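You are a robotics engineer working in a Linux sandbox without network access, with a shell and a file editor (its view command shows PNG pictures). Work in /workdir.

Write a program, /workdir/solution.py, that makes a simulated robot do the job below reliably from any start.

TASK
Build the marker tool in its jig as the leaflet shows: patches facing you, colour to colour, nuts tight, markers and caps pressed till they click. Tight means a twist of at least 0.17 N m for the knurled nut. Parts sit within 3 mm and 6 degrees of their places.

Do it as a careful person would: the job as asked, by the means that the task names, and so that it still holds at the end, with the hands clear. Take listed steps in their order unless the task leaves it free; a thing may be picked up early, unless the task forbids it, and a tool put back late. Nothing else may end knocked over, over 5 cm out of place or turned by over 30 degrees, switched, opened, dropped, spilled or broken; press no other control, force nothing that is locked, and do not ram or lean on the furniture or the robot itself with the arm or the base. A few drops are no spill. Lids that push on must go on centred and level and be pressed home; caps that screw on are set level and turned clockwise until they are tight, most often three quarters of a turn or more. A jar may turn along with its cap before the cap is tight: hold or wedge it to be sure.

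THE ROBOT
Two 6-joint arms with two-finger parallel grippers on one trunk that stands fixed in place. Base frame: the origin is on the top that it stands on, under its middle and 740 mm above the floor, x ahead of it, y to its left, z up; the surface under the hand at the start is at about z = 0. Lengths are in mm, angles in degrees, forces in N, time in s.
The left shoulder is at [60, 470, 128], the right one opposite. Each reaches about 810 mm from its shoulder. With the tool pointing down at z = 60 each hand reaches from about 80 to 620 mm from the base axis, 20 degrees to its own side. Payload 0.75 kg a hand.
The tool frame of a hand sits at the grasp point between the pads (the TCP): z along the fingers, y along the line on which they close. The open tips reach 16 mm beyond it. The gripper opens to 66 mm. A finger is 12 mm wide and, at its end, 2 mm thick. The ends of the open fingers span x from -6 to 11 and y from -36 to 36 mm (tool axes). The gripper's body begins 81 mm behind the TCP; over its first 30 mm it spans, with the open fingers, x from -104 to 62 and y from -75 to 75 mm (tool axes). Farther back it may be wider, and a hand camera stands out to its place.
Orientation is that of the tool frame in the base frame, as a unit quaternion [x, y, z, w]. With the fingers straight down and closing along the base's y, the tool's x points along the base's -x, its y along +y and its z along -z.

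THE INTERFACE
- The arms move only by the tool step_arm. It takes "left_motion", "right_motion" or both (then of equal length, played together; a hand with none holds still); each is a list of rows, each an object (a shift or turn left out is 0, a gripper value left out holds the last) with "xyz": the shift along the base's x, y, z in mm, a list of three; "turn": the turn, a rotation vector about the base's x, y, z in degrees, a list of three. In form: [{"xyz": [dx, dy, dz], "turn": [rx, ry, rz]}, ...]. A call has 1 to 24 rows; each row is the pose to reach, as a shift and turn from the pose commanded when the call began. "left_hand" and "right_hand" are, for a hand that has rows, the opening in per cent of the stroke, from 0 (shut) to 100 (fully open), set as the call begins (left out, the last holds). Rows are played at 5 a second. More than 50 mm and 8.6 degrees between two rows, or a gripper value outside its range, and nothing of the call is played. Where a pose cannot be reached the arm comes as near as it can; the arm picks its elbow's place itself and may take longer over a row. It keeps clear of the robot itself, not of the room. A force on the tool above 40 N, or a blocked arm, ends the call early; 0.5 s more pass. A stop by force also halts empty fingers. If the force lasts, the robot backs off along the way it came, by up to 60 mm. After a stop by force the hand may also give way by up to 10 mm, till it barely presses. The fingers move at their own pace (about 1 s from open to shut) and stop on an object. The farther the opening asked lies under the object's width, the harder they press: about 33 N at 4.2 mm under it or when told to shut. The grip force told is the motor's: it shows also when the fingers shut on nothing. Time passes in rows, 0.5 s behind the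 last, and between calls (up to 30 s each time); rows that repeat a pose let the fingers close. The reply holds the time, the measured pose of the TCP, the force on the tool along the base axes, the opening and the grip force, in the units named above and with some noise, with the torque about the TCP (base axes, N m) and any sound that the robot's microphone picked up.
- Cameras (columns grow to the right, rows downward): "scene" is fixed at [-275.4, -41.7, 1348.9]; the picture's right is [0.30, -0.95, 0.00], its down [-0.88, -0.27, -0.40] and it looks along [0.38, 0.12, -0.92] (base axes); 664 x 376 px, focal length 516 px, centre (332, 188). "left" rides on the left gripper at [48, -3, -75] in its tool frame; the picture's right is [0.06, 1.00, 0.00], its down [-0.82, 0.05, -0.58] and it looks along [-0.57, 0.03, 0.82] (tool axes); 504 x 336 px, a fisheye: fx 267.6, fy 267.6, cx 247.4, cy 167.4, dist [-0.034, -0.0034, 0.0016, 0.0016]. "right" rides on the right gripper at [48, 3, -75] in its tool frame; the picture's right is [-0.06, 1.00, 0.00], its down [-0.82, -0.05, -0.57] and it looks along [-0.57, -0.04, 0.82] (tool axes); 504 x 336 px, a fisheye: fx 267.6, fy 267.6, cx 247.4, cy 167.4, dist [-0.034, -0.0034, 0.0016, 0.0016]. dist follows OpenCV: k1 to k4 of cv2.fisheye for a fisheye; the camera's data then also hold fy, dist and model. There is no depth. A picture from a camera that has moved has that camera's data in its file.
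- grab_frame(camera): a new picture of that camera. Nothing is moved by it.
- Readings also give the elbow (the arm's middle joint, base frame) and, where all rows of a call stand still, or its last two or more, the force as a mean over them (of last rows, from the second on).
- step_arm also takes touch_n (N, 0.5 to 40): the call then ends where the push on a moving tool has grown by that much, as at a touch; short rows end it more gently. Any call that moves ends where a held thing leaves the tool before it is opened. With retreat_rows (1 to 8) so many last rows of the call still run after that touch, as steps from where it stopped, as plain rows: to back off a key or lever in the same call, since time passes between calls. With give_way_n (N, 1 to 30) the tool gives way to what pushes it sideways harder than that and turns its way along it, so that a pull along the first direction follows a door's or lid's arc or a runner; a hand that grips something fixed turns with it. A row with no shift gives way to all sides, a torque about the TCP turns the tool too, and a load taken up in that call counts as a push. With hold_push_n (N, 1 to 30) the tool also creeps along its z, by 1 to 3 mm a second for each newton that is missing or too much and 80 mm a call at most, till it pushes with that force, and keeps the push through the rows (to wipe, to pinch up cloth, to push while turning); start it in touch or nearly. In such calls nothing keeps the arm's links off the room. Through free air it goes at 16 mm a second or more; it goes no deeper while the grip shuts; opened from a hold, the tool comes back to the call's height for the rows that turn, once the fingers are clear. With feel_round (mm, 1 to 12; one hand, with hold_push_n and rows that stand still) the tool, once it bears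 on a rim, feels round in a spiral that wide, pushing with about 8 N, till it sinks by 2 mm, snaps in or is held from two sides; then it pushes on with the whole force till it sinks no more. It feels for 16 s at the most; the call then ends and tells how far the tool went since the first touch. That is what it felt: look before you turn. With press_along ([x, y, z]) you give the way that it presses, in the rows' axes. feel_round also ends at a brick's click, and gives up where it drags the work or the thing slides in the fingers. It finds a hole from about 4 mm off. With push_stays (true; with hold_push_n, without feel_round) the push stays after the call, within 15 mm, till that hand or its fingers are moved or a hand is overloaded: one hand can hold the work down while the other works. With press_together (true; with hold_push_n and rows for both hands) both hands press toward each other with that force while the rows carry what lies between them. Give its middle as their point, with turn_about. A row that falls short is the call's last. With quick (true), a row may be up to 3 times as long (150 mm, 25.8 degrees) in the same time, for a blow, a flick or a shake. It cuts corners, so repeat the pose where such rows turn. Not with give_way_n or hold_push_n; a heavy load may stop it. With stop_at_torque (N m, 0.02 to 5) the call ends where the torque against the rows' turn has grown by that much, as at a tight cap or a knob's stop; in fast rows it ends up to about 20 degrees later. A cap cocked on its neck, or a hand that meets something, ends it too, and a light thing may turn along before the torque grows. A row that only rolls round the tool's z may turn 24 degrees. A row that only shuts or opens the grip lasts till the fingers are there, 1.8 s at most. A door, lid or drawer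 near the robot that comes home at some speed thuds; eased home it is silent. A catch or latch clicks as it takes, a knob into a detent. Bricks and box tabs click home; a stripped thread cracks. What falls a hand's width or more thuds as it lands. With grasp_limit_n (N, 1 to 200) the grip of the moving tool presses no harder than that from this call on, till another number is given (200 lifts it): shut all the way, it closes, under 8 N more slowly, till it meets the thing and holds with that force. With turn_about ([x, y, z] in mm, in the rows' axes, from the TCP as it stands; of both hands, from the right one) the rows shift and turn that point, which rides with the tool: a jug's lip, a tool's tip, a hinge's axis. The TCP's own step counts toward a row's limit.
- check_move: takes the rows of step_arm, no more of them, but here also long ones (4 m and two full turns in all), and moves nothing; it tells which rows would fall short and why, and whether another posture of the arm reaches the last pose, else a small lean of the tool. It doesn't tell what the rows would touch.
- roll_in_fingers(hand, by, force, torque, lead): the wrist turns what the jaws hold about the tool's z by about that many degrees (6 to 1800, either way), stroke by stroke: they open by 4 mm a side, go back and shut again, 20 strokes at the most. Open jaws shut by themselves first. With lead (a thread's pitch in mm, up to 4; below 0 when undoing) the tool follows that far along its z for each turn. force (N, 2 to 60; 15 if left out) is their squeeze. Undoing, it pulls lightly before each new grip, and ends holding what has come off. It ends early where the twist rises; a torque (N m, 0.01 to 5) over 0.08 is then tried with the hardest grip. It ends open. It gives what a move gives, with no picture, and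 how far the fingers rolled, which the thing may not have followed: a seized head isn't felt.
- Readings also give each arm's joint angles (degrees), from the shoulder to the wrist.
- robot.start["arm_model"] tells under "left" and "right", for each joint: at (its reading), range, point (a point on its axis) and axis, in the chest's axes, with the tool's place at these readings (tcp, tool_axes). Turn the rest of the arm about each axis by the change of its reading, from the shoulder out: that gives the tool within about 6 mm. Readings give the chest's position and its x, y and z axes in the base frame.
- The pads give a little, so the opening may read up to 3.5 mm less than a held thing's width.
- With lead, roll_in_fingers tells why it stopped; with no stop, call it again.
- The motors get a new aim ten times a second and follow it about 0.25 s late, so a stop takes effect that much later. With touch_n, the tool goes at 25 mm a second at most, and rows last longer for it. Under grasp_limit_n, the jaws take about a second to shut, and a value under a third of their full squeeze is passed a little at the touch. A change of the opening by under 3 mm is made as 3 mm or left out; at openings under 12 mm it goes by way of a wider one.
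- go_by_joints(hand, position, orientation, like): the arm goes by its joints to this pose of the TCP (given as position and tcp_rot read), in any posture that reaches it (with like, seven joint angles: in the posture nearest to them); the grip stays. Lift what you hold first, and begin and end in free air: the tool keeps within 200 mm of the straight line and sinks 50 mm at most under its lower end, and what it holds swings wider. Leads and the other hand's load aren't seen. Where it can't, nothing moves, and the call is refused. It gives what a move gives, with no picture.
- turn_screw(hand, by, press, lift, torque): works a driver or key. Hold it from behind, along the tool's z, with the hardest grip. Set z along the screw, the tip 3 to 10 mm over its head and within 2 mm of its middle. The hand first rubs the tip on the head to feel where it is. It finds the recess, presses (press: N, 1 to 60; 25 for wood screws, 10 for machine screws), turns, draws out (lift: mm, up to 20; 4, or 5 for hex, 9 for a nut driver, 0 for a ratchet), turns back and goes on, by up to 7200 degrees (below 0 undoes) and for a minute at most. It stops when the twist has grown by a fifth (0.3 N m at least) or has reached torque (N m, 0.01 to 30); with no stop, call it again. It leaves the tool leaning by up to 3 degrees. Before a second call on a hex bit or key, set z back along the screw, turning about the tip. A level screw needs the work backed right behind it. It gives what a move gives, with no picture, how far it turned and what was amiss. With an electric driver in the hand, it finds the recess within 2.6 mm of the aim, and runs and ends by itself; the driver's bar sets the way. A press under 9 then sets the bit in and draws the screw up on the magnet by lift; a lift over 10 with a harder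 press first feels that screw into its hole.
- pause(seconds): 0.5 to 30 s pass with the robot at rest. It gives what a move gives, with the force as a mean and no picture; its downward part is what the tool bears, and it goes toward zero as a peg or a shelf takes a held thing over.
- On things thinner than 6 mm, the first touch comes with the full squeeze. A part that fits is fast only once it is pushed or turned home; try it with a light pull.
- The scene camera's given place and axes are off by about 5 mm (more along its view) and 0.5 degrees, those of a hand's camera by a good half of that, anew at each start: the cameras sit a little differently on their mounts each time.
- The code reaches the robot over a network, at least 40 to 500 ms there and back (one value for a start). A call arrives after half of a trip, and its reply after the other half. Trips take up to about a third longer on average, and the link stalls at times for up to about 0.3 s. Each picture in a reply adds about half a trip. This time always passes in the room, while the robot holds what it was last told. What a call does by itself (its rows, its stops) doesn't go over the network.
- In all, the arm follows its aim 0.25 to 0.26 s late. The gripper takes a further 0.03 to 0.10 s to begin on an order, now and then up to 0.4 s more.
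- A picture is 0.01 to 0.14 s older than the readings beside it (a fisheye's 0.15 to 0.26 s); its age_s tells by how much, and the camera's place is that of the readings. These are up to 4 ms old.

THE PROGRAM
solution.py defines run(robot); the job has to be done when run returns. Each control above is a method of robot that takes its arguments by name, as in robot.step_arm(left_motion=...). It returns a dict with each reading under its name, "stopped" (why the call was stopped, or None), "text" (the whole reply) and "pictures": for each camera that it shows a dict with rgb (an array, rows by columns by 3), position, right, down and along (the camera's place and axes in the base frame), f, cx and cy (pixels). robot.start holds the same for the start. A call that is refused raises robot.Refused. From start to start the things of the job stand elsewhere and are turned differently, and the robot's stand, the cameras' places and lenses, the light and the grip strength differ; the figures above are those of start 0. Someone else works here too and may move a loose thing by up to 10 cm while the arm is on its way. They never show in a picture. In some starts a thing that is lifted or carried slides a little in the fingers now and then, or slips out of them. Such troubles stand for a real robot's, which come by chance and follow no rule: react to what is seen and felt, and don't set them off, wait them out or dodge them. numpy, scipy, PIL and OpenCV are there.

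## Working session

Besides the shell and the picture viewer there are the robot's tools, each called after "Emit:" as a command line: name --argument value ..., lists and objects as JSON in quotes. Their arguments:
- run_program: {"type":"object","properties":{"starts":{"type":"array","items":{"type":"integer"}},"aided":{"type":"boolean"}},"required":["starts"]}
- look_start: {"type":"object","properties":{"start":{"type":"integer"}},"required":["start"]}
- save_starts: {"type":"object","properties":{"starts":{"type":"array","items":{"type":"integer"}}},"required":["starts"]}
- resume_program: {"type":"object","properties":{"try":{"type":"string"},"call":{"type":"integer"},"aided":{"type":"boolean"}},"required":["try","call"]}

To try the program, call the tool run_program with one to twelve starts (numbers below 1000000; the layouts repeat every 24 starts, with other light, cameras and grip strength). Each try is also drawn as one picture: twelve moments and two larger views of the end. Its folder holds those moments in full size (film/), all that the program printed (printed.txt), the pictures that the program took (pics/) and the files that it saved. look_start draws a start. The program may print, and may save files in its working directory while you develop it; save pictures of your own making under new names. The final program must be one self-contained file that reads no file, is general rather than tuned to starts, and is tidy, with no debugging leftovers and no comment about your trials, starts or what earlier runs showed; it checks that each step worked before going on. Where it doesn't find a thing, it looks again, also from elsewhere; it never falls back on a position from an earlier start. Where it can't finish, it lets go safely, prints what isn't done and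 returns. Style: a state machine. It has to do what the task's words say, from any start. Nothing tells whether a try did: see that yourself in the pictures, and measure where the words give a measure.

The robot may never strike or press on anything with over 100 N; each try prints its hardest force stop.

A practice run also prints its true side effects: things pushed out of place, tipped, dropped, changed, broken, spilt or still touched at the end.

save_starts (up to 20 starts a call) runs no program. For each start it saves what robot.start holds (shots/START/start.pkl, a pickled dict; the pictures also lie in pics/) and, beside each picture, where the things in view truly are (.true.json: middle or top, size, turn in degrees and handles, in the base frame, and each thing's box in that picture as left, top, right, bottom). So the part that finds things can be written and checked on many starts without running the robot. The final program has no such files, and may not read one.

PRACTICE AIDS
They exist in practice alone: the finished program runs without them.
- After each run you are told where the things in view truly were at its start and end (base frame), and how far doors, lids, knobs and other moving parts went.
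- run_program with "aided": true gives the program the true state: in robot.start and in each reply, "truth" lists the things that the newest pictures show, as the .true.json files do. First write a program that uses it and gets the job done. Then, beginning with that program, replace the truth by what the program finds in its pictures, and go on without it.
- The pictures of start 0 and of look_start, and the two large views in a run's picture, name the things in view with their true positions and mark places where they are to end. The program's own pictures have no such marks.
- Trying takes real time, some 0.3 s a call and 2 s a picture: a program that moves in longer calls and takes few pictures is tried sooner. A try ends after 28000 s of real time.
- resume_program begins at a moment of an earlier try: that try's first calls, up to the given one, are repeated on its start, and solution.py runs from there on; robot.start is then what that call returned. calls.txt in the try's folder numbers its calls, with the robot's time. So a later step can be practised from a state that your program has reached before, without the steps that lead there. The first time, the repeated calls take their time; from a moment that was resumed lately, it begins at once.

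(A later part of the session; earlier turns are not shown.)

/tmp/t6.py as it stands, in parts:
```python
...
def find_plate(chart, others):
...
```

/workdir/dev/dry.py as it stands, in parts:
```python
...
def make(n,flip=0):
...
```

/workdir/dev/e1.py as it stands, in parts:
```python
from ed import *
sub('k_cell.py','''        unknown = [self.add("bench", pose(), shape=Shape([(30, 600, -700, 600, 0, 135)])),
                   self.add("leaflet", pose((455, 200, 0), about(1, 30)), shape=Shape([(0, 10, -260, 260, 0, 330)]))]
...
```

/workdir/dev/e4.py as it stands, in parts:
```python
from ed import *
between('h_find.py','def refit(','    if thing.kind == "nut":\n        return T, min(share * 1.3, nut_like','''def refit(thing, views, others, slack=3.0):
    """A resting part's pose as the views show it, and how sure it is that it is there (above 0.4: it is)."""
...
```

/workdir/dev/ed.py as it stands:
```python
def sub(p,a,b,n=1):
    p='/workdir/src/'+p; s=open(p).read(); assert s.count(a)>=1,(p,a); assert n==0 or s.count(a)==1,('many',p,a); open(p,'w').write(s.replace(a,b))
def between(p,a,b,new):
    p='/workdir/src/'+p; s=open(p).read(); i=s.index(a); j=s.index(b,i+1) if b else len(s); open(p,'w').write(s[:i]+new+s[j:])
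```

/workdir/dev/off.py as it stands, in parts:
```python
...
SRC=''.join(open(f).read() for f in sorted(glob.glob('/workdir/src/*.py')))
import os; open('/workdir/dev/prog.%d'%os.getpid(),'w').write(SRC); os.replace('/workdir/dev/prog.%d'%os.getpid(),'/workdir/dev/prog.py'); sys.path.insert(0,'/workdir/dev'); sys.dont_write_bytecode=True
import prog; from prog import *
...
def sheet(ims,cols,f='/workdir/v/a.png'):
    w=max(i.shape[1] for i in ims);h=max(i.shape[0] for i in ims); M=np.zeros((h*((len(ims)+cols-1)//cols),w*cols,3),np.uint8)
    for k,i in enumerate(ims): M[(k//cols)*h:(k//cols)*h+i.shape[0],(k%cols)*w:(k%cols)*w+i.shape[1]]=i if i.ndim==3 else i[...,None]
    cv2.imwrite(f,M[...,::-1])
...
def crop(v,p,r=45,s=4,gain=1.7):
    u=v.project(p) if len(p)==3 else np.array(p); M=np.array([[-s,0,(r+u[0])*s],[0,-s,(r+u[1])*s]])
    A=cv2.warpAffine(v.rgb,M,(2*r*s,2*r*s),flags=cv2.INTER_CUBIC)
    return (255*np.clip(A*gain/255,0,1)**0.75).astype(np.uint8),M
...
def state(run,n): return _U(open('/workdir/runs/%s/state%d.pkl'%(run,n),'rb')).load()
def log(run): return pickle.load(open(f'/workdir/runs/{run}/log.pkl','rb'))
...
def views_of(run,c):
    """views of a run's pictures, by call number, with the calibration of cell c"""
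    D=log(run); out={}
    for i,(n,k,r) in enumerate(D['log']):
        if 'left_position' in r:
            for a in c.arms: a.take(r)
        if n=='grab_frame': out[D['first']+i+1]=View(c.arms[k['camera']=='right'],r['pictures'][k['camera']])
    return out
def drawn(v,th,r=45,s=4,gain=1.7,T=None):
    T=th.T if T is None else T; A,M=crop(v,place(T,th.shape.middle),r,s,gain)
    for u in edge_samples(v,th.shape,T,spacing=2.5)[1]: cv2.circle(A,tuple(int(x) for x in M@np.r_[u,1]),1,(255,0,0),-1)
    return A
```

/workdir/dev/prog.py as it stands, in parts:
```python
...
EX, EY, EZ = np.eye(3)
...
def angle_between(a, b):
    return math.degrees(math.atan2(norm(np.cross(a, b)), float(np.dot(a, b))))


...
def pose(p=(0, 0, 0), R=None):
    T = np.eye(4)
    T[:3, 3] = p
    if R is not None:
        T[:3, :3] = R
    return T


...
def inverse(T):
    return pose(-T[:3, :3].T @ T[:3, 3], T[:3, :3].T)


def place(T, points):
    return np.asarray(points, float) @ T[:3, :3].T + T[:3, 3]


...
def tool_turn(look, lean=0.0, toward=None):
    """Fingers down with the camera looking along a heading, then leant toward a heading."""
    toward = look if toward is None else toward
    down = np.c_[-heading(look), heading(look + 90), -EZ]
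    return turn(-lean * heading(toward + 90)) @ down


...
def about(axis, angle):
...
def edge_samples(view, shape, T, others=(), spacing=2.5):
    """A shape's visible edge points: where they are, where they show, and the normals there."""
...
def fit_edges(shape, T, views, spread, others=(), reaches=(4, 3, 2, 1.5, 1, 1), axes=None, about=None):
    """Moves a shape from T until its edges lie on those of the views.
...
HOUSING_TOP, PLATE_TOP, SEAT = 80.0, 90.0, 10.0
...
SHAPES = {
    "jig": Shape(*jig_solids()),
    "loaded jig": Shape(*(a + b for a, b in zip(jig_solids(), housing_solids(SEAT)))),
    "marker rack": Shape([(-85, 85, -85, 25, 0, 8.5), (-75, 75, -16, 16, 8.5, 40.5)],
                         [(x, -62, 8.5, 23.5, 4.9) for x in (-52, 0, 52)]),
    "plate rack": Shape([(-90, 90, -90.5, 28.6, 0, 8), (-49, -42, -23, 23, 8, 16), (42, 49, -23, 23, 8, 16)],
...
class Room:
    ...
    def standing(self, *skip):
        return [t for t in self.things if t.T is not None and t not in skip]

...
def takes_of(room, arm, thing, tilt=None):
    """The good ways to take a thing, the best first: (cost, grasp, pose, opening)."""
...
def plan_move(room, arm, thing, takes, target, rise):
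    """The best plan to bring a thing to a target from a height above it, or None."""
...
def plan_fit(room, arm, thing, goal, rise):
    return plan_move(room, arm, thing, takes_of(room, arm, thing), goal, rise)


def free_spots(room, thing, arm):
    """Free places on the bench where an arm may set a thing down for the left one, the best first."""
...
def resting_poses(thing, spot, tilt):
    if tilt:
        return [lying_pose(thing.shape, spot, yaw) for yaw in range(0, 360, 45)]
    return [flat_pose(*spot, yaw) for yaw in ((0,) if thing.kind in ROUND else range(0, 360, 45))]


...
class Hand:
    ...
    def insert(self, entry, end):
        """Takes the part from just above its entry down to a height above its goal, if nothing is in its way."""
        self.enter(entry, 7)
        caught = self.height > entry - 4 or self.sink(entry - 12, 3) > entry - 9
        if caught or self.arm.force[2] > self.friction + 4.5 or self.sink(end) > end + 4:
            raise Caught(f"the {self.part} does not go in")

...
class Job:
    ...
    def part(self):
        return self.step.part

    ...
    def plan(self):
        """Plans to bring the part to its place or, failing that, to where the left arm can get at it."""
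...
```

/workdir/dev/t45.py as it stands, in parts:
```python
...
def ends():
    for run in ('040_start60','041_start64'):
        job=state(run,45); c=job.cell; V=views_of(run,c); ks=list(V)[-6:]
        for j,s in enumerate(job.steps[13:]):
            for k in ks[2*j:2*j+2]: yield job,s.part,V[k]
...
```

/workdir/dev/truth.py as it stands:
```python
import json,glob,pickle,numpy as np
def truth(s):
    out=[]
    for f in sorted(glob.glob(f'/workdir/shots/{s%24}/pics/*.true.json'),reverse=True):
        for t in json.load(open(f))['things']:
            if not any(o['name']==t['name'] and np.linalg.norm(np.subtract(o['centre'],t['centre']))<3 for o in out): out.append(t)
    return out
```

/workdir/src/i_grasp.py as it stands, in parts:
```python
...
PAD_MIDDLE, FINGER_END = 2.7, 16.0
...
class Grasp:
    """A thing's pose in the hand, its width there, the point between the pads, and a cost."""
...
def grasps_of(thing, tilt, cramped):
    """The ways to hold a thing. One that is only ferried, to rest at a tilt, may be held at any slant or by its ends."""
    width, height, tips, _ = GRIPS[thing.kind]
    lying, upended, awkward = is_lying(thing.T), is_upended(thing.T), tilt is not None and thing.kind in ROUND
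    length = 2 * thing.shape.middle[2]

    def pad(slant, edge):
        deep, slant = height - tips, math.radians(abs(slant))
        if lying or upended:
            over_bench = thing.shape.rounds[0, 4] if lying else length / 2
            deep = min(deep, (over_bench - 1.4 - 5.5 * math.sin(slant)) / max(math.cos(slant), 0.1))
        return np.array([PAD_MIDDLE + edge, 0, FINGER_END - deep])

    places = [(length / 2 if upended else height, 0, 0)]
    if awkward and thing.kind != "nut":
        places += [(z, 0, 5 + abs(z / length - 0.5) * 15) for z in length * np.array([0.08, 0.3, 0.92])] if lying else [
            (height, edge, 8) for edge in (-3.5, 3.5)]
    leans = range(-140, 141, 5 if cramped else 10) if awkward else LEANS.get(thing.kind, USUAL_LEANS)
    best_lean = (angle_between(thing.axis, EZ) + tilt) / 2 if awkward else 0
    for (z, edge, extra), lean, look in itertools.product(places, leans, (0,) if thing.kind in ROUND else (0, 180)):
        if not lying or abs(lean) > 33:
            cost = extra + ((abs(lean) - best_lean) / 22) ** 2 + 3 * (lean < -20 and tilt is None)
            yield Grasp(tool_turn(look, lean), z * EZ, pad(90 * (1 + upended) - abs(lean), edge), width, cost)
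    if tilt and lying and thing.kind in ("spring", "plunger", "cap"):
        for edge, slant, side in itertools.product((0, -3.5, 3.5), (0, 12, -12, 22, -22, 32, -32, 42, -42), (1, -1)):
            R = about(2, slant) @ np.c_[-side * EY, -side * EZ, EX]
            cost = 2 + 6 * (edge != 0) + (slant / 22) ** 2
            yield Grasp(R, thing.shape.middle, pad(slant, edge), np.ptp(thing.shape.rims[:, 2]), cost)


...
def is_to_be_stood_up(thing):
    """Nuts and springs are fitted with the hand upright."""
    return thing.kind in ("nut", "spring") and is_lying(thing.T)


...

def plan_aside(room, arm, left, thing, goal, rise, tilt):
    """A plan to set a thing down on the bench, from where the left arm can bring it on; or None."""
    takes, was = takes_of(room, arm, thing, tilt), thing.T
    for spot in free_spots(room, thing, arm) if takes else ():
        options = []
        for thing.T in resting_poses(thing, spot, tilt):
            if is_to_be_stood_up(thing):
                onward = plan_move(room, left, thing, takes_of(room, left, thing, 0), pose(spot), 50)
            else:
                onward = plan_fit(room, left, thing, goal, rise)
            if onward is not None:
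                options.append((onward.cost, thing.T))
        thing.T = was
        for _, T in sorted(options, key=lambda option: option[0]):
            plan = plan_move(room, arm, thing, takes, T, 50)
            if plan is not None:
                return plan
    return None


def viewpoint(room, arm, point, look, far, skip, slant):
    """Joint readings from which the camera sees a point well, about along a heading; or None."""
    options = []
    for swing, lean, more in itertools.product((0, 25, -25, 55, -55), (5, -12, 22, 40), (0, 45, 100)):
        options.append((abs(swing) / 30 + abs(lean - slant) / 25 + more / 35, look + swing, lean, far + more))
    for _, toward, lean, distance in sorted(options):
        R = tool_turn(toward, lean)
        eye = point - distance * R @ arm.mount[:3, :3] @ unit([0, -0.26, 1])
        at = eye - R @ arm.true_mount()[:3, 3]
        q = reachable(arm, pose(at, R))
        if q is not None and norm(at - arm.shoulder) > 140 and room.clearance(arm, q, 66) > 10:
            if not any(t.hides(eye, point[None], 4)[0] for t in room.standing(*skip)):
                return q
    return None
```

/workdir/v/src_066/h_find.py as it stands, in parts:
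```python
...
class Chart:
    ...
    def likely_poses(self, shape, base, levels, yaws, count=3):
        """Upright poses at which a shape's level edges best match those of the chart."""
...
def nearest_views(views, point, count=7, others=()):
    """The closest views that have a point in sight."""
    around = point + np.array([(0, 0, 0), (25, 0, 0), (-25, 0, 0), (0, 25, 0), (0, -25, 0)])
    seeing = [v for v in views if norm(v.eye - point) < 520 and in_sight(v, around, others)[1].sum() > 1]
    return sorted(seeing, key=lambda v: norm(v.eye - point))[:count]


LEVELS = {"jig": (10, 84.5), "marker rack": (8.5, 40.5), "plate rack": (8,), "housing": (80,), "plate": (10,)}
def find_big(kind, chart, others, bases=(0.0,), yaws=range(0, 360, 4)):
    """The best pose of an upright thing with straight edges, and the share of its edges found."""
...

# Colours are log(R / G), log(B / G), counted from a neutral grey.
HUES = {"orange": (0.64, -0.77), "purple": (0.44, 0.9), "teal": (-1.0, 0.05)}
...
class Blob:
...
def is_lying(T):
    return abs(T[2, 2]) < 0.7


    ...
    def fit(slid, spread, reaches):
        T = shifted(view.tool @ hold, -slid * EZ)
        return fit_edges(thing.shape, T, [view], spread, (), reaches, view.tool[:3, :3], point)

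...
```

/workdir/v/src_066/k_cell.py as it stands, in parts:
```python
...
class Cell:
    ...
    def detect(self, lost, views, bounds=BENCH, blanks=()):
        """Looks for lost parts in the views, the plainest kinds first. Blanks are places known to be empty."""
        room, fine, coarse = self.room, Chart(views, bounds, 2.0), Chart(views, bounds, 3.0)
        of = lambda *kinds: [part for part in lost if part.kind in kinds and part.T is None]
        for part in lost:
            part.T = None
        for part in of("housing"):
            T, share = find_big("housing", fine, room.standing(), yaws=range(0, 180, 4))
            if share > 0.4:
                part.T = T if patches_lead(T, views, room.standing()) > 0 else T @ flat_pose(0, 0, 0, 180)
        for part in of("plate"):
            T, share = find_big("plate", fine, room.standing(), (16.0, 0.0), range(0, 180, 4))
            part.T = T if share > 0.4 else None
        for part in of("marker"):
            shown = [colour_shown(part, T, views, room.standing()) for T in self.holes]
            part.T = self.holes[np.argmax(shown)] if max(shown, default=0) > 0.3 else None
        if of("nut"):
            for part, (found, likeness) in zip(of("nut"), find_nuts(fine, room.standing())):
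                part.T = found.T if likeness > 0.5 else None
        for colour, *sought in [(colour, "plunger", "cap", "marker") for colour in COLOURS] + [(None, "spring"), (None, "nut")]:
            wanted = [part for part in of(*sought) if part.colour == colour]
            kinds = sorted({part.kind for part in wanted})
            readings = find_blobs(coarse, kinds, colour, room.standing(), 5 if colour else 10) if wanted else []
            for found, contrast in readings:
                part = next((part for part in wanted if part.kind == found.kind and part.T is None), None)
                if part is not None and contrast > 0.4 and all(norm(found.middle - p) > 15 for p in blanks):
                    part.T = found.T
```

```bash
cd /workdir && python3 - <<'E'
import sys; sys.path.insert(0,'/workdir/dev')
from ed import *
sub('h_find.py','''# Colours are log(R / G)''','''def find_plate(chart, others):
    """The best pose of the plate, which lies on its rack or, if it fell, anywhere and maybe propped up aslant."""
    shape, fits = SHAPES["plate"], [find_big("plate", chart, others, (16.0, 0.0), range(0, 180, 4))]
    for base in (16.0, 8.0, 0.0) if fits[0][1] < 0.6 else ():
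        for T, roll in itertools.product(chart.likely_poses(shape, base, LEVELS["plate"], range(0, 180, 4)), (0, 30, -30)):
            views = nearest_views(chart.views, place(T, shape.middle))
            fits.append(fit_edges(shape, T @ pose(R=about(0, roll)), views, (5, 5, 5, 10, 4, 4), others,
                                  (8, 6, 4, 3, 2, 1.5, 1, 1), T[:3, :3]))
    return max((fit for fit in fits if not is_lying(fit[0])), key=lambda fit: fit[1] + 0.04 * (fit is fits[0]))


# Colours are log(R / G)''')
sub('k_cell.py','T, share = find_big("plate", fine, room.standing(), (16.0, 0.0), range(0, 180, 4))','T, share = find_plate(fine, room.standing())')
sub('i_grasp.py','''    if tilt and lying and''','''    if tilt is not None and thing.kind == "plate":
        for x, deep, look in itertools.product((0, 20, -20, 40, -40), (3.7, 2, 0.5), (0, 180)):
            yield Grasp(tool_turn(look), np.array([x, 0, height]), np.array([PAD_MIDDLE, 0, FINGER_END - deep]), width, 9 - 2 * deep + abs(x) / 10)
    if tilt and lying and''')
E
cat > /tmp/t7.py <<'E'
import sys,re; sys.path.insert(0,'/workdir/dev')
from off import *
J=state('066_start260',400); c=J.cell; p=J.part; x,y,_=p.middle
V=views_of('066_start260',c)
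c.detect([p],[V[k] for k in V if 400<k<410],(x-140,x+140,y-140,y+140)); print(p.T)
print([ (t.kind,place(inverse(t.T),place(p.T,[(-78,17,0),(-78,-17,0),(78,17,0),(78,-17,0)]))) for t in c.room.things if t.kind=='plate rack'])
t=time.time(); J.aside=False; J.plan(); pl=J.hand.plan
tool=pl.source@inverse(pl.grasp.hold); tool2=pl.target@inverse(pl.grasp.hold)
print('    pick slant %.0f put lean %.0f'%(angle_between(tool[:3,2],-EZ),angle_between(tool2[:3,2],-EZ)),'pt',pl.grasp.point,place(pl.grasp.hold,pl.grasp.point),c.room.cramped,pl.target[:3,3],pl.target[:3,2],'%.0fs'%(time.time()-t))
sheet([drawn(V[k],p,110,2) for k in V if 400<k<410],2)
E
python3 /tmp/t7.py; grep -h "pick plate" runs/06[456]*/printed.txt | awk '{print $NF}' | sort -n | head -5
```

```text
[[ -0.03  -0.93   0.36 294.16]
 [  1.    -0.03  -0.01 359.67]
 [  0.02   0.36   0.93  11.57]
 [  0.     0.     0.     1.  ]]
[('plate rack', array([[130.38,   8.34,  16.58],
       [128.36,  39.99,   4.33],
       [-25.34,  -0.6 ,  19.13],
       [-27.36,  31.05,   6.88]]))]
plate left  cost 4.5 lean 0 54 54
    pick slant 21 put lean 0 pt [0.  0.  5.5] [ 2.7 -0.  12.3] True [218.45 166.72  90.  ] [0. 0. 1.] 0s
0.78
0.81
0.83
0.83
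0.85
```

```bash
cd /workdir && cat >> /tmp/t7.py <<'E'
rack=[t for t in c.room.things if t.kind=='plate rack'][0]
ims=[]
for k in [403,405,407,409,411,417]:
    v=V[k]; A,M=crop(v,p.middle,100,2)
    A=cv2.resize(A,None,fx=1.25,fy=1.25,interpolation=cv2.INTER_CUBIC); M=M*1.25
    for th,col in((p,(255,0,0)),(rack,(0,160,0))):
        for u in edge_samples(v,th.shape,th.T,spacing=3)[1]: cv2.circle(A,tuple(int(x) for x in M@np.r_[u,1]),1,col,-1)
    ims.append(A)
sheet(ims,3)
E
python3 /tmp/t7.py >/dev/null; grep -i plate runs/066_start260/*.txt | grep -v printed | head -5; ls runs/066_start260 | grep -v state
```

```text
calls.txt
film
film.png
log.pkl
pics
printed.txt
solution.py
```

View /workdir/v/a.png

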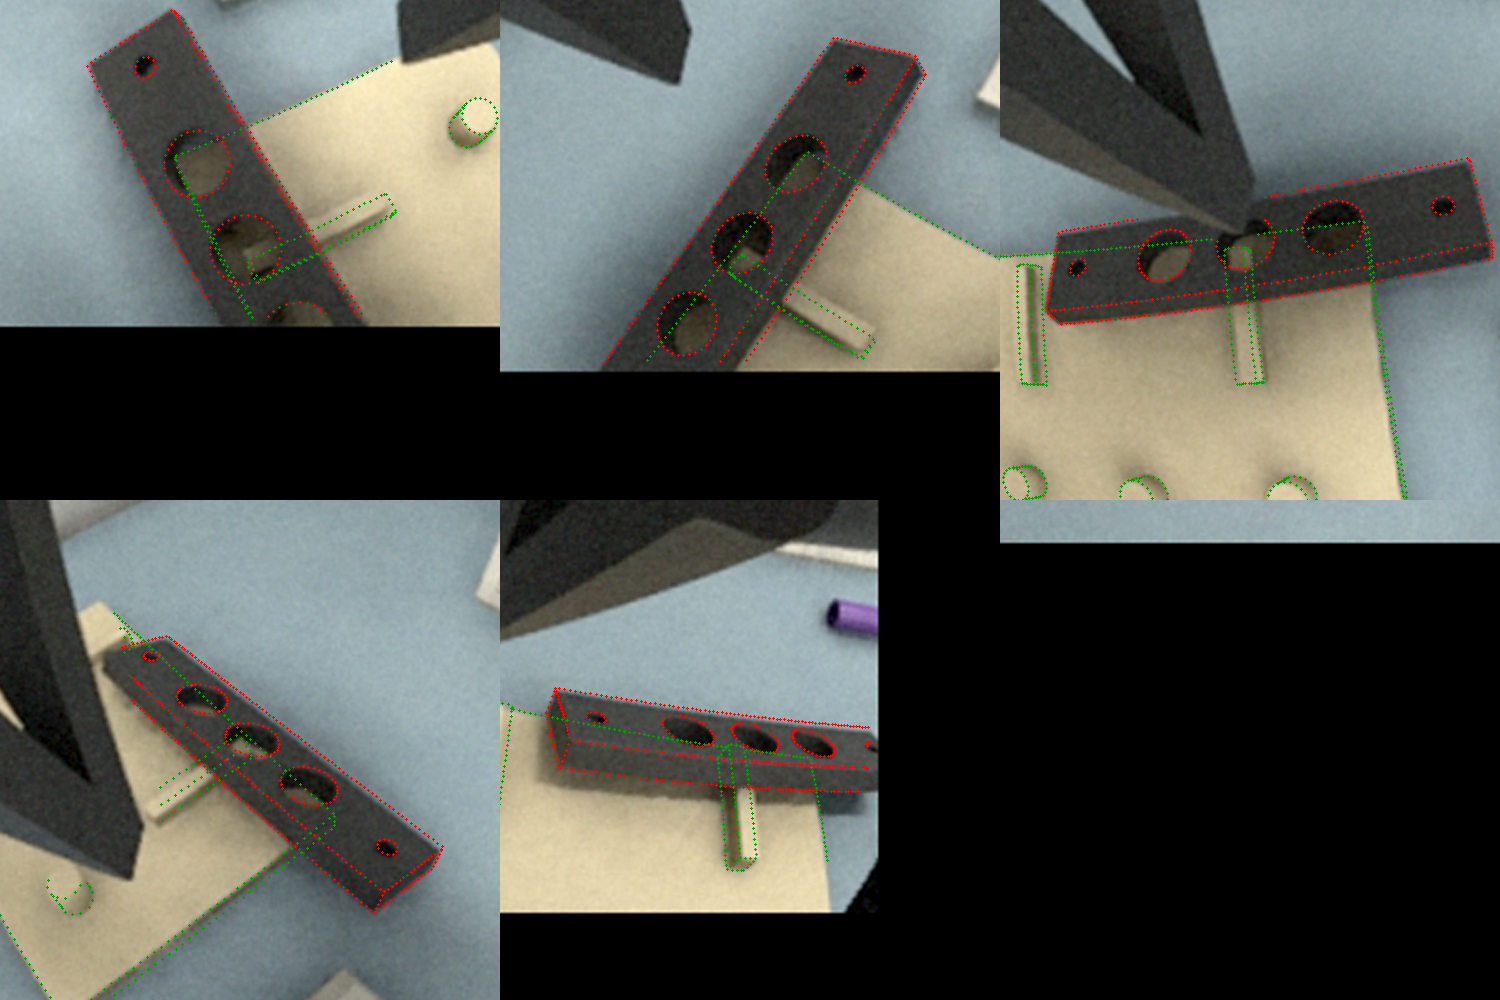

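```bash
cd /workdir && python3 - <<'E'
import sys; sys.path.insert(0,'/workdir/dev')
from ed import *
sub('i_grasp.py','''            yield Grasp(tool_turn(look), np.array([x, 0, height]), np.array([PAD_MIDDLE, 0, FINGER_END - deep]), width, 9 - 2 * deep + abs(x) / 10)
''','''            between = np.array([PAD_MIDDLE, 0, FINGER_END - deep])
            yield Grasp(tool_turn(look), np.array([x, 0, height]), between, width, 9 - 2 * deep + abs(x) / 10)
''')
sub('i_grasp.py','''One that is only ferried, to rest at a tilt, may be held at any slant or by its ends."""''','''One that is only ferried, to rest at a tilt, may be held awkwardly."""''')
E
cat dev/dry.py; grep -n "set_down\|\.carry(\|\.release(" src/*.py; python3 dev/build.py x12.py
```

```text
from off import *
from truth import truth
import io,contextlib
prog._keep=lambda *a:None; prog._STOP=lambda *a:False
JIGS=pickle.load(open('/workdir/dev/jigs.pkl','rb'))
def make(n,flip=0):
    S=pickle.load(open(f'/workdir/shots/{n}/start.pkl','rb')); job=Job(types.SimpleNamespace(start=S)); c=job.cell; room=c.room; TR=truth(n)
    c.jig=c.add('jig',JIGS[n] if n!=2 else flat_pose(270,215,0,-90)); bench=c.jig.T@flat_pose(0,0,0,90); room.wall=place(bench,(0,436,0))[1]
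    c.add("other kit", bench, shape=Shape([(-60, 215, -900, -405, 0, 80), (250, 420, -900, -535, 0, 260)]))
    room.things.append(Thing("leaflet", Shape([(0, 160, -216, 216, 0, 305), (-12, 0, -216, 216, -14, 8)]), bench@pose((248,0,0),about(1,30))))
    of=lambda name:[t for t in TR if t['name']==name]
    M=np.array([of(k+' marker')[0]['centre'] for k in COLOURS]); M=M[np.argsort(-M[:,1])]; c.add('marker rack',flat_pose(*M[:,:2].mean(0),0,azimuth(M[2]-M[0])))
    p=of('retaining plate')[0]; c.add('plate rack',flat_pose(*p['centre'][:2],0,wrap(p['yaw']+90,180)-90))
    names={'housing':'tool housing','plate':'retaining plate','spring':'coil spring','nut':'knurled nut','cap':'marker cap'}
    for s in job.steps:
        P=s.part; L=of(((P.colour+' ') if P.colour else '')+names.get(P.kind,P.kind))
        if not L: s.done=True; continue
        t=L[0]; TR.remove(t); x,y,z=t['centre']
        if t['tilt']>45: P.T=lying_pose(P.shape,np.array([x,y,0.]),t['yaw']+(90 if t['foot_top_z'][1]-t['foot_top_z'][0]>18 and P.kind=='cap' else 0)+180*flip); P.T[2,3]=max(z,7.6)
        else: P.T=flat_pose(x,y,max(t['foot_top_z'][0],0),t['yaw'])
    return job
AX=90
def dry(n,flip=0):
    job=make(n,flip); c=job.cell; out=[]; t0=time.time(); log=[]
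    for a in c.arms: a.q=reachable(a,pose(PARK[a.side],tool_turn(0)))
    for k in range(40):
        if job.choose()==job.finish: break
        P=job.part; at=P.middle.round().astype(int).tolist()
        try:
            with contextlib.redirect_stdout(io.StringIO()): nxt=job.plan()
        except Trouble:
            out.append(f'FAIL {P} {at} {"lying %.0f"%azimuth(P.axis) if is_lying(P.T) else ""}'); job.step.done=True; P.T=job.goal if P.kind!='spring' else None
            if P.kind=='housing': P.T=c.jig.T@pose(SEAT*EZ)
            continue
        if nxt==job.choose: out.append(f'putoff {P}'); continue
        pl=job.hand.plan; arm=pl.arm; H=pl.grasp.hold; tool=pl.source@inverse(H); note=''
        q=reachable(arm,backed(tool,HOVER))
        if c.room.way(arm,q,pl.opening) is None: note+=' NOWAY1'
        arm.q=reachable(arm,shifted(tool,GRIPS[P.kind][3]*EZ)); arm.load=P; arm.hold=H; P.T=arm.T@H
        q=reachable(arm,shifted(pl.target,(50 if job.aside else FITS[P.kind].rise)*EZ)@inverse(H))
        if c.room.way(arm,q,pl.grasp.width) is None: note+=' NOWAY2'
        arm.load=None; P.T=pl.target; arm.q=reachable(arm,backed(pl.target@inverse(H),HOVER))
        if arm is c.right: arm.q=reachable(arm,pose(PARK['right'],tool_turn(0)))
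        lean=angle_between(H[:3,2],-EZ); log.append((P.kind,job.aside,pl))
        if job.aside or note or pl.cost>15: out.append(f'{P}{at} {arm.side[0]}{">aside" if job.aside else ""}{"(end)" if pl.grasp.width>GRIPS[P.kind][0] else ""} c{pl.cost:.0f} l{lean:.0f}{note}')
        if not job.aside:
            job.step.done=True
            if P.kind=='spring': P.T=None
    print(n,flip,'%.0fs'%(time.time()-t0),'; '.join(out),flush=True); return log
if __name__=='__main__':
    for a in sys.argv[1:]:
        for flip in (0,): dry(int(a),flip)
src/l_hands.py:265:    def set_down(self, goal, opening):
src/l_hands.py:266:        self.carry(goal, 50)
src/l_hands.py:271:        self.release(opening)
src/l_hands.py:277:        self.set_down(shifted(T, max(sunk, 0) * EZ), self.plan.opening)
src/m_job.py:175:        self.hand.set_down(self.hand.plan.target, self.hand.plan.release)
src/m_job.py:191:        hand.carry(hand.plan.target, rise)
src/m_job.py:209:            self.hand.release()
src/m_job.py:219:        self.hand.release()
```

```bash
cd /workdir/dev && (timeout 400 python3 dry.py 9 21 > /tmp/d1.txt 2>&1 & timeout 400 python3 dry.py 16 5 > /tmp/d2.txt 2>&1; wait); cat /tmp/d1.txt /tmp/d2.txt; cd ..; cp -r src v/src_067
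```

```text
9 0 36s spring[210, 297, 10] l>aside c26 l50; nut[283, 119, 8] l>aside c8 l30; teal cap[331, 51, 8] l>aside c4 l90; purple cap[483, -212, 8] r>aside c5 l80; purple cap[160, -20, 7] l c16 l65; orange cap[122, -114, 8] r>aside c4 l90
21 0 69s spring[154, 188, 10] l>aside(end) c7 l90; spring[360, 200, 10] l>aside c6 l40; teal cap[264, -194, 8] r>aside c9 l80; teal cap[140, -20, 7] l c16 l65; purple cap[98, 190, 8] l>aside c4 l90; orange cap[362, 37, 8] l>aside c4 l90
16 0 47s spring[188, 485, 10] l>aside(end) c19 l90; spring[120, 220, 10] l>aside c6 l50; nut[248, 77, 8] l>aside c6 l20; teal cap[473, 57, 8] l>aside(end) c11 l90; orange cap[230, -169, 8] r>aside(end) c11 l90; orange cap[140, 0, 7] l c16 l65
5 0 36s spring[226, 123, 25] l>aside c6 l10; nut[429, -107, 8] r>aside c5 l10; teal cap[124, 57, 8] l>aside c4 l90; orange cap[274, -157, 13] r>aside c6 l80; orange cap[140, -20, 7] l c16 l65
```

```bash
cd /workdir/dev && cat > /tmp/t8.py <<'E'
import sys; sys.path.insert(0,'/workdir/dev')
from dry import *
for n,col in ((9,'purple'),(21,'teal'),(5,'orange')):
    job=make(n); c=job.cell
    for s in job.steps:
        if s.part.kind!='cap':
            job.step=s; s.part.T=job.goal if s.part.kind!='spring' else None; s.done=True
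            if s.part.kind=='housing': s.part.T=c.jig.T@pose(SEAT*EZ)
    job.step=s=[s for s in job.steps if s.part.kind=='cap' and s.part.colour==col][0]; P=s.part; was=P.T
    takes=takes_of(c.room,c.right,P,90)
    for spot in free_spots(c.room,P,c.right):
        o=[]
        for P.T in resting_poses(P,spot,90):
            on=plan_fit(c.room,c.left,P,job.goal,60)
            if on: o.append((on.cost,angle_between(on.grasp.hold[:3,2],-EZ),P.T))
        P.T=was; out=[]
        for cost,lean,T in sorted(o,key=lambda x:x[0]):
            pl=plan_move(c.room,c.right,P,takes,T,50); out.append('%.0f/l%.0f/%s'%(cost,lean,'%.0f'%pl.cost if pl else '-'))
        print(n,spot[:2],out)
E
timeout 500 python3 /tmp/t8.py; cd ..; cat > /tmp/t9.py <<'E'
import re,glob,collections
S=collections.defaultdict(lambda:[0,0])
for f in sorted(glob.glob('runs/06[456]*/printed.txt')):
    cur=None
    for l in open(f):
        m=re.match(r'^(?:\w+ )?(cap) (left|right)  cost ([\d.]+) lean (\d+)',l)
        if m: cur=(f[5:8]=='066',m.group(4),int(float(m.group(3))//3*3))
        elif l.startswith('['): cur=None
        if cur and l.startswith('  aligned'): S[cur][1]+=1
        if cur and 'does not go in' in l: S[cur][0]+=1
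for k in sorted(S): print(k,S[k])
E
python3 /tmp/t9.py
```

```text
9 [160. -20.] ['16/l65/5', '18/l65/5']
9 [120.   0.] ['16/l65/5', '17/l65/5', '19/l65/9']
9 [200. -20.] ['16/l65/5', '17/l65/5', '18/l55/5']
9 [120.  40.] ['13/l55/5', '19/l65/6']
9 [120. -40.] ['14/l55/5']
9 [200. -60.] ['14/l55/4', '14/l55/4', '17/l65/5']
9 [120.  80.] ['15/l55/8', '19/l65/9']
9 [160.  20.] ['16/l65/5', '16/l65/6', '16/l55/6']
21 [140. -20.] ['16/l65/9', '18/l65/9']
21 [120.  20.] ['16/l65/8', '19/l65/-']
21 [180. -20.] ['16/l55/7', '16/l65/7', '17/l65/7']
21 [120. -60.] ['16/l65/9', '17/l65/9']
21 [160. -60.] ['14/l55/8', '17/l65/7', '19/l55/8']
21 [120.  60.] ['14/l55/9', '16/l55/9']
21 [220.   0.] ['14/l55/7', '17/l65/8']
21 [160.  20.] ['16/l65/9', '16/l65/7', '16/l55/11']
5 [140. -40.] ['14/l55/6', '16/l55/6']
5 [180. -40.] ['15/l65/4', '16/l65/5', '17/l65/5']
5 [120. -80.] ['14/l55/5', '16/l65/5']
5 [220. -20.] ['16/l65/4', '17/l65/5']
5 [160. -80.] ['13/l55/5', '16/l55/6']
5 [180.   0.] ['15/l65/6', '17/l55/5']
5 [120.   0.] ['15/l65/5']
5 [200. -80.] ['13/l55/5', '14/l55/4', '16/l65/4']
(False, '55', 9) [0, 1]
(False, '55', 12) [77, 112]
(False, '55', 15) [10, 17]
(False, '65', 12) [2, 3]
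(False, '65', 15) [9, 19]
(True, '55', 9) [0, 2]
(True, '55', 12) [3, 17]
(True, '55', 15) [1, 5]
(True, '65', 15) [5, 12]
```

```bash
cd /workdir && python3 - <<'E'
import sys; sys.path.insert(0,'/workdir/dev')
from ed import *
between('i_grasp.py','def plan_aside(','def viewpoint(','''def plan_aside(room, arm, left, thing, goal, rise, tilt):
    """A plan to set a thing down on the bench, from where the left arm can bring it on; or None."""
    takes, was, plans = takes_of(room, arm, thing, tilt), thing.T, []
    for spot in free_spots(room, thing, arm) if takes else ():
        options = []
        for thing.T in resting_poses(thing, spot, tilt):
            if is_to_be_stood_up(thing):
                onward = plan_move(room, left, thing, takes_of(room, left, thing, 0), pose(spot), 50)
            else:
                onward = plan_fit(room, left, thing, goal, rise)
            if onward is not None:
                options.append((onward.cost, thing.T))
        thing.T = was
        for cost, T in sorted(options, key=lambda option: option[0]):
            plan = plan_move(room, arm, thing, takes, T, 50)
            if plan is not None:
                plans.append((cost + plan.cost / 2 + len(plans) / 2, plan))
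                break
        if len(plans) > 2 or plans and plans[-1][0] < 17:
            break
    return min(plans, key=lambda option: option[0])[1] if plans else None


''')
sub('i_grasp.py','3 * (lean < -20 and tilt is None)','3 * (not -20 < lean < 60 and tilt is None)')
E
cd dev; (timeout 400 python3 dry.py 9 21 > /tmp/d1.txt 2>&1 & timeout 400 python3 dry.py 16 5 > /tmp/d2.txt 2>&1; wait); cat /tmp/d1.txt /tmp/d2.txt; cd ..; python3 dev/build.py x12.py; rm -r v/src_067; cp -r src v/src_067
```

```text
9 0 43s spring[210, 297, 10] l>aside c26 l50; nut[283, 119, 8] l>aside c8 l30; teal cap[331, 51, 8] l>aside c4 l90; purple cap[483, -212, 8] r>aside c5 l80; purple cap[160, -20, 7] l c16 l55; orange cap[122, -114, 8] r>aside c4 l90
21 0 65s spring[154, 188, 10] l>aside(end) c7 l90; spring[360, 200, 10] l>aside c6 l40; teal cap[264, -194, 8] r>aside c7 l90; teal cap[180, -20, 7] l c16 l55; purple cap[98, 190, 8] l>aside c4 l90; orange cap[362, 37, 8] l>aside c4 l90
16 0 49s spring[188, 485, 10] l>aside(end) c19 l90; spring[120, 220, 10] l>aside c6 l50; nut[248, 77, 8] l>aside c6 l20; teal cap[473, 57, 8] l>aside(end) c11 l90; orange cap[230, -169, 8] r>aside(end) c10 l90
5 0 38s spring[226, 123, 25] l>aside c6 l10; nut[429, -107, 8] r>aside c5 l10; teal cap[124, 57, 8] l>aside c4 l90; orange cap[274, -157, 13] r>aside c6 l100; orange cap[140, -60, 7] l c15 l55
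```

Emit:
run_program --starts '[263,265,267,269,271,273,275,277,280,282,284,285]'

```text
start 263: the program ran to its end; ended at 1472 s after 734 calls; force stops 0; side effects: none; picture: runs/067_start263/film.png
truly, at the start (base frame, mm): tool housing middle [315.0, 189.0, 49.0], turned 98.0 degrees; retaining plate middle [348.0, 437.0, 21.0], turned -78.0 degrees; coil spring middle [300.0, 450.0, 23.0], turned 116.0 degrees; orange plunger middle [419.0, 299.0, 25.0], turned -145.0 degrees; coil spring middle [53.0, 257.0, 15.0], turned -93.0 degrees; purple plunger middle [53.0, 313.0, 25.0], turned 80.0 degrees; coil spring middle [427.0, 102.0, 15.0], turned 131.0 degrees; teal plunger middle [374.0, 69.0, 25.0], turned -21.0 degrees; orange marker middle [377.0, -75.0, 69.0], turned 100.0 degrees; orange marker cap middle [170.0, 18.0, 8.0], turned -68.0 degrees; purple marker middle [385.0, -126.0, 69.0], turned 100.0 degrees; purple marker cap middle [307.0, 48.0, 8.0], turned -60.0 degrees; teal marker middle [368.0, -23.0, 69.0], turned 100.0 degrees; teal marker cap middle [398.0, 232.0, 8.0], turned 21.0 degrees; knurled nut middle [54.0, -174.0, 8.0], turned -16.0 degrees; knurled nut middle [67.0, 199.0, 8.0], turned 40.0 degrees
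truly, at the end (base frame, mm): tool housing middle [220.0, 165.0, 59.0], turned -90.0 degrees; retaining plate middle [220.0, 165.0, 95.0], turned -90.0 degrees; orange plunger middle [220.0, 195.0, 81.0], turned 167.0 degrees; purple plunger middle [220.0, 164.0, 81.0], turned -128.0 degrees; teal plunger middle [221.0, 134.0, 81.0], turned -161.0 degrees; orange marker middle [220.0, 195.0, 127.0], turned 45.0 degrees; orange marker cap middle [220.0, 195.0, 175.0], turned 59.0 degrees; purple marker middle [220.0, 164.0, 127.0], turned 2.0 degrees; purple marker cap middle [220.0, 164.0, 175.0], turned 91.0 degrees; teal marker middle [221.0, 134.0, 127.0], turned 90.0 degrees; teal marker cap middle [221.0, 134.0, 175.0], turned -164.0 degrees; knurled nut middle [220.0, 231.0, 108.0], turned -153.0 degrees; knurled nut middle [220.0, 99.0, 108.0], turned -20.0 degrees; contour slice middle [275.0, -360.0, 31.0], turned -91.0 degrees; peg board middle [318.0, 431.0, 10.0], turned -78.0 degrees; contour slice middle [385.0, -360.0, 43.0], turned -89.0 degrees
48  0.96] 0.68 14.2 2
  anchor [-0.    1.05  2.04] 0.6
  anchor goal [ 0.98 -0.42  0.  ] 4.15
  hold [-1.42  1.08 -0.05 -0.7  -0.49  1.03] 0.62 14.2 3
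  anchor [-0.    1.23  2.4 ] 0.54
  anchor goal [ 1.07 -0.76  0.  ] 4.33
  aligned [-0.03  0.07  0.78] [ 0.05 -0.04 -0.31]
  enter 13 [ 1.43 -1.09 13.74  0.7   0.79 -0.39] [ 0.6 -0.5  3.2]
  sink 8 [-0.09  0.22  7.77 -0.11 -0.05 -0.04] [ 8.9 -4.5  0.5]
  sink 4 [-0.17 -0.05  4.06 -0.17  0.07 -0.04] [0.7 0.5 4.4]
  sink -1 [ 0.58 -1.08  0.19 -0.33 -0.    0.06] [2.3 0.2 5.4]
  press 10 [ 0.25 -1.64 -0.17 -0.75  0.37  0.27] [ 1.47  0.33 15.05] None
  HEARD snap
  press 16 [ 0.49 -1.38 -1.29 -0.53  0.67  0.55] [-1.74  1.6  17.79] None
  drift [ 2.01  0.66 -0.89] 0.5
  check [-0.38 -0.06  1.1  -0.33  0.02 -0.  ] 0.62
[671 t=1344] purple cap
  inspect orange cap [177.59  16.27   6.63] [0.94 0.35 0.  ] 2 0.43
orange cap left aside cost 4.5 lean 90 35.2 35.2
  pick orange cap [ 0.96 -0.82  1.22 -0.05  0.15  1.17] 1.02
  pick orange cap [ 0.15  0.07  0.16  0.09 -0.24 -0.02] 1.08
  grip 14.2 [ 0.8   0.51 -0.68 -0.25  0.21 -0.03]
  hold [-0.03  1.08 -0.46 -0.    0.06 -0.42] 0.82 14.2 1
  hold [-0.04  1.07 -0.45 -0.   -0.06 -0.44] 0.76 14.2 2
  sink -0.3 [ 0.72 -0.42  0.85  0.05 -0.13  0.14] [ 3.6 -1.7  9.7]
[695 t=1393] orange cap
  inspect orange cap [359.4  118.88   7.3 ] [ 0.01  1.   -0.  ] 2 0.6
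orange cap left  cost 13.9 lean 55 35.2 35.2
  pick orange cap [-1.98 -1.23  1.31  0.21 -0.    0.68] 1.01
  pick orange cap [0.04 0.14 0.28 0.09 0.   0.05] 1.05
  grip 14.5 [ 0.78  0.12 -0.78  0.42  0.26  0.09]
  hold [-0.62  1.3  -0.4  -0.65 -0.19  0.94] 0.79 14.5 1
  hold [-0.67  1.3  -0.26 -0.69 -0.19  1.01] 0.71 14.5 2
  anchor [0.   1.75 2.73] 0.59
  anchor goal [ 1.18 -1.49  0.  ] 4.16
  hold [-0.66  1.31 -0.25 -0.71 -0.17  1.04] 0.67 14.5 3
  anchor [-0.    2.28  2.44] 0.45
  anchor goal [ 1.72 -1.58  0.  ] 4.16
  aligned [ 0.23 -0.28  0.52] [ 0.61  0.14 -0.12]
  enter 13 [ 1.51 -0.45 11.36  1.48  1.64 -0.31] [-4.2  0.  -0.5]
  sink 8 [0.93 0.28 7.87 0.01 0.03 0.  ] [ 9.4 -5.2  0. ]
  sink 4 [ 0.2   0.02  4.74 -0.2  -0.29 -0.01] [1.8 0.9 3.9]
  sink -1 [-0.45 -0.27 -0.17 -0.36 -0.17 -0.29] [-0.8  1.8  6.3]
  press 10 [-0.78 -1.38 -0.08 -0.62  0.22 -0.09] [ 2.52  1.79 13.68] None
  HEARD snap
  press 16 [-0.65 -1.97 -1.39 -0.47  0.48  0.15] [-2.8   2.63 14.66] None
  drift [ 1.31 -1.38  0.53] 0.53
  check [ 0.44  0.88  0.1   0.09 -0.22  0.  ] 0.56
[733 t=1466] orange cap
the marker tool is built
real 1358 s cpu 199 s

start 265: the program ran to its end; ended at 1847 s after 956 calls; force stops 0; side effects: none; picture: runs/067_start265/film.png
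truly, at the start (base frame, mm): tool housing middle [350.0, 177.0, 49.0], turned 102.0 degrees; retaining plate middle [346.0, 405.0, 21.0], turned -90.0 degrees; coil spring middle [199.0, 491.0, 15.0], turned 166.0 degrees; orange plunger middle [416.0, 440.0, 25.0], turned -72.0 degrees; coil spring middle [417.0, 301.0, 15.0], turned 154.0 degrees; purple plunger middle [486.0, 471.0, 25.0], turned 17.0 degrees; coil spring middle [488.0, 198.0, 15.0], turned 161.0 degrees; teal plunger middle [427.0, 366.0, 25.0], turned -158.0 degrees; orange marker middle [341.0, -85.0, 69.0], turned 103.0 degrees; orange marker cap middle [131.0, -10.0, 8.0], turned 113.0 degrees; purple marker middle [353.0, -135.0, 69.0], turned 103.0 degrees; purple marker cap middle [358.0, 53.0, 8.0], turned 179.0 degrees; teal marker middle [329.0, -34.0, 69.0], turned 103.0 degrees; teal marker cap middle [277.0, 179.0, 18.0], turned -86.0 degrees; knurled nut middle [439.0, -31.0, 8.0], turned 172.0 degrees; knurled nut middle [489.0, -46.0, 8.0], turned -167.0 degrees
truly, at the end (base frame, mm): tool housing middle [270.0, 165.0, 59.0], turned -90.0 degrees; retaining plate middle [270.0, 164.0, 95.0], turned -90.0 degrees; orange plunger middle [270.0, 194.0, 81.0], turned -163.0 degrees; purple plunger middle [270.0, 165.0, 81.0], turned -75.0 degrees; teal plunger middle [270.0, 134.0, 81.0], turned 156.0 degrees; orange marker middle [270.0, 194.0, 127.0], turned 75.0 degrees; orange marker cap middle [270.0, 194.0, 175.0], turned 135.0 degrees; purple marker middle [270.0, 165.0, 127.0], turned 2.0 degrees; purple marker cap middle [270.0, 165.0, 175.0], turned 165.0 degrees; teal marker middle [270.0, 134.0, 127.0], turned 104.0 degrees; teal marker cap middle [270.0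, 134.0, 175.0], turned -119.0 degrees; knurled nut middle [270.0, 231.0, 108.0], turned -120.0 degrees; knurled nut middle [270.0, 99.0, 108.0], turned -89.0 degrees; contour slice middle [325.0, -360.0, 31.0], turned -91.0 degrees; peg board middle [315.0, 405.0, 10.0], turned -90.0 degrees; contour slice middle [435.0, -360.0, 43.0], turned -89.0 degrees
] 4.26
  aligned [-0.12 -0.21  0.03] [-0.04  0.44 -0.14]
  enter 13 [ 0.46  0.08 12.87  0.66  1.71 -0.07] [-2.  -0.1  1.9]
  sink 8 [0.36 0.26 8.78 0.37 0.32 0.28] [ 8.6 -3.3 -0.8]
  sink 4 [-1.07  0.48  4.33  0.11  0.31 -0.08] [-0.5 -1.4  4.4]
  sink -1 [ 0.42 -0.86  0.07 -0.14  0.29  0.14] [1.3 1.1 5.1]
  press 10 [ 0.22 -1.26 -0.53 -0.42  0.48  0.23] [ 0.28  0.72 12.1 ] None
  HEARD snap
  press 16 [ 0.32 -1.61 -0.86 -0.61  0.66  0.34] [-1.28  1.07 16.7 ] None
  drift [0. 0. 0.] 0.0
  check [-0.25  0.13 -0.48 -0.15 -0.26 -0.  ] 0.6
[877 t=1680] purple cap
  inspect orange cap [126.8   -8.66   7.99] [-0.39  0.92 -0.01] 2 1.09
orange cap right aside cost 6.2 lean 100 35.2 35.2
  pick orange cap [ 0.86 -0.69 -0.58  0.15  0.06 -0.02] 1.07
  pick orange cap [ 0.02  0.08  0.08  0.04  0.02 -0.03] 1.01
  grip 14.6 [-0.04  0.57 -0.04 -0.01 -0.02  0.17]
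  hold [ 0.28 -0.08  0.42 -0.01 -0.04  0.07] 0.71 14.6 1
  hold [ 0.34  0.    0.37  0.01  0.04 -0.05] 0.67 14.6 2
  sink -0.3 [-0.36 -0.3  -0.08 -0.02 -0.38  0.29] [ -1.  -10.8   2.4]
[906 t=1747] orange cap
  inspect orange cap [140.64  39.61   6.72] [ 0.75 -0.66 -0.  ] 2 0.0
trouble: the orange cap is not where it was thought to be
[912 t=1764] orange cap
  found orange cap [133.13  31.72   8.35]
[920 t=1778] orange cap
  inspect orange cap [133.24  31.47   7.7 ] [ 0.73 -0.69  0.01] 2 0.62
orange cap left  cost 13.5 lean 55 35.2 35.2
  pick orange cap [ 0.77  0.93  0.56  0.21  0.22 -1.05] 1.01
  pick orange cap [-0.01  0.07  0.16  0.06  0.06 -0.02] 1.05
  grip 14.3 [-0.91 -0.84  0.7   0.44 -0.21  0.08]
  hold [-0.69  0.72 -0.38 -0.33 -0.38  0.47] 0.77 14.3 1
  hold [-0.6   0.79 -0.24 -0.43 -0.27  0.62] 0.68 14.3 2
  anchor [ 0.   -0.34  0.29] 0.54
  anchor goal [0.28 1.31 0.  ] 4.26
  hold [-0.51  0.8  -0.28 -0.46 -0.21  0.65] 0.64 14.3 3
  anchor [ 0.   -0.07  1.  ] 0.62
  anchor goal [0.25 0.66 0.  ] 4.26
  aligned [-0.03  0.26 -0.75] [ 0.22  0.43 -0.29]
  enter 13 [ 0.53  0.04 13.5   0.57  1.26 -0.51] [-3.5  0.9  0.9]
  sink 8 [-0.02  0.03  8.35 -0.05 -0.07  0.06] [ 9.8 -3.2  1.1]
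  sink 4 [-1.04 -0.06  4.41 -0.25 -0.17  0.16] [ 0.1 -0.8  4.1]
  sink -1 [-0.99  0.56  0.15 -0.06 -0.1   0.02] [1.2 0.  5.5]
  press 10 [-0.67 -1.75 -0.59 -0.75  0.04  0.09] [ 0.98  0.36 13.93] None
  HEARD snap
  press 16 [-0.43 -1.56 -1.63 -0.77  0.27 -0.  ] [-3.64  1.59 15.16] None
  drift [-0.04 -0.01 -0.22] 0.47
  check [0.01 1.07 0.22 0.06 0.05 0.  ] 0.55
[955 t=1842] orange cap
the marker tool is built
real 1571 s cpu 206 s

start 267: the program ran to its end; ended at 1706 s after 995 calls; force stops 0; side effects: none; picture: runs/067_start267/film.png
truly, at the start (base frame, mm): tool housing middle [405.0, 240.0, 49.0], turned 66.0 degrees; retaining plate middle [346.0, 455.0, 21.0], turned -90.0 degrees; coil spring middle [108.0, 318.0, 15.0], turned -109.0 degrees; orange plunger middle [439.0, 446.0, 25.0], turned 24.0 degrees; coil spring middle [205.0, 583.0, 15.0], turned 71.0 degrees; purple plunger middle [410.0, 391.0, 25.0], turned 24.0 degrees; coil spring middle [216.0, 464.0, 15.0], turned -175.0 degrees; teal plunger middle [528.0, 526.0, 25.0], turned -178.0 degrees; orange marker middle [346.0, -59.0, 69.0], turned 88.0 degrees; orange marker cap middle [272.0, 186.0, 18.0], turned -166.0 degrees; purple marker middle [345.0, -111.0, 69.0], turned 88.0 degrees; purple marker cap middle [377.0, 111.0, 8.0], turned -145.0 degrees; teal marker middle [348.0, -8.0, 69.0], turned 88.0 degrees; teal marker cap middle [164.0, 208.0, 8.0], turned 63.0 degrees; knurled nut middle [182.0, 82.0, 8.0], turned 176.0 degrees; knurled nut middle [414.0, 3.0, 8.0], turned 62.0 degrees
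truly, at the end (base frame, mm): tool housing middle [270.0, 215.0, 59.0], turned -90.0 degrees; retaining plate middle [270.0, 214.0, 95.0], turned -90.0 degrees; orange plunger middle [270.0, 244.0, 81.0], turned -75.0 degrees; purple plunger middle [271.0, 214.0, 81.0], turned -86.0 degrees; teal plunger middle [270.0, 185.0, 81.0], turned 99.0 degrees; orange marker middle [270.0, 244.0, 127.0], turned 76.0 degrees; orange marker cap middle [270.0, 244.0, 175.0], turned 76.0 degrees; purple marker middle [271.0, 214.0, 127.0], turned 46.0 degrees; purple marker cap middle [271.0, 214.0, 175.0], turned 157.0 degrees; teal marker middle [270.0, 185.0, 127.0], turned 105.0 degrees; teal marker cap middle [270.0, 185.0, 175.0], turned -135.0 degrees; knurled nut middle [270.0, 281.0, 108.0], turned 179.0 degrees; knurled nut middle [270.0, 149.0, 108.0], turned -80.0 degrees; peg board middle [315.0, 455.0, 10.0], turned -90.0 degrees; clamp bar middle [368.0, -541.0, 8.0], turned -91.0 degrees; contour slice middle [325.0, -310.0, 31.0], turned -91.0 degrees
 0.03  0.16] 0.73 14.4 2
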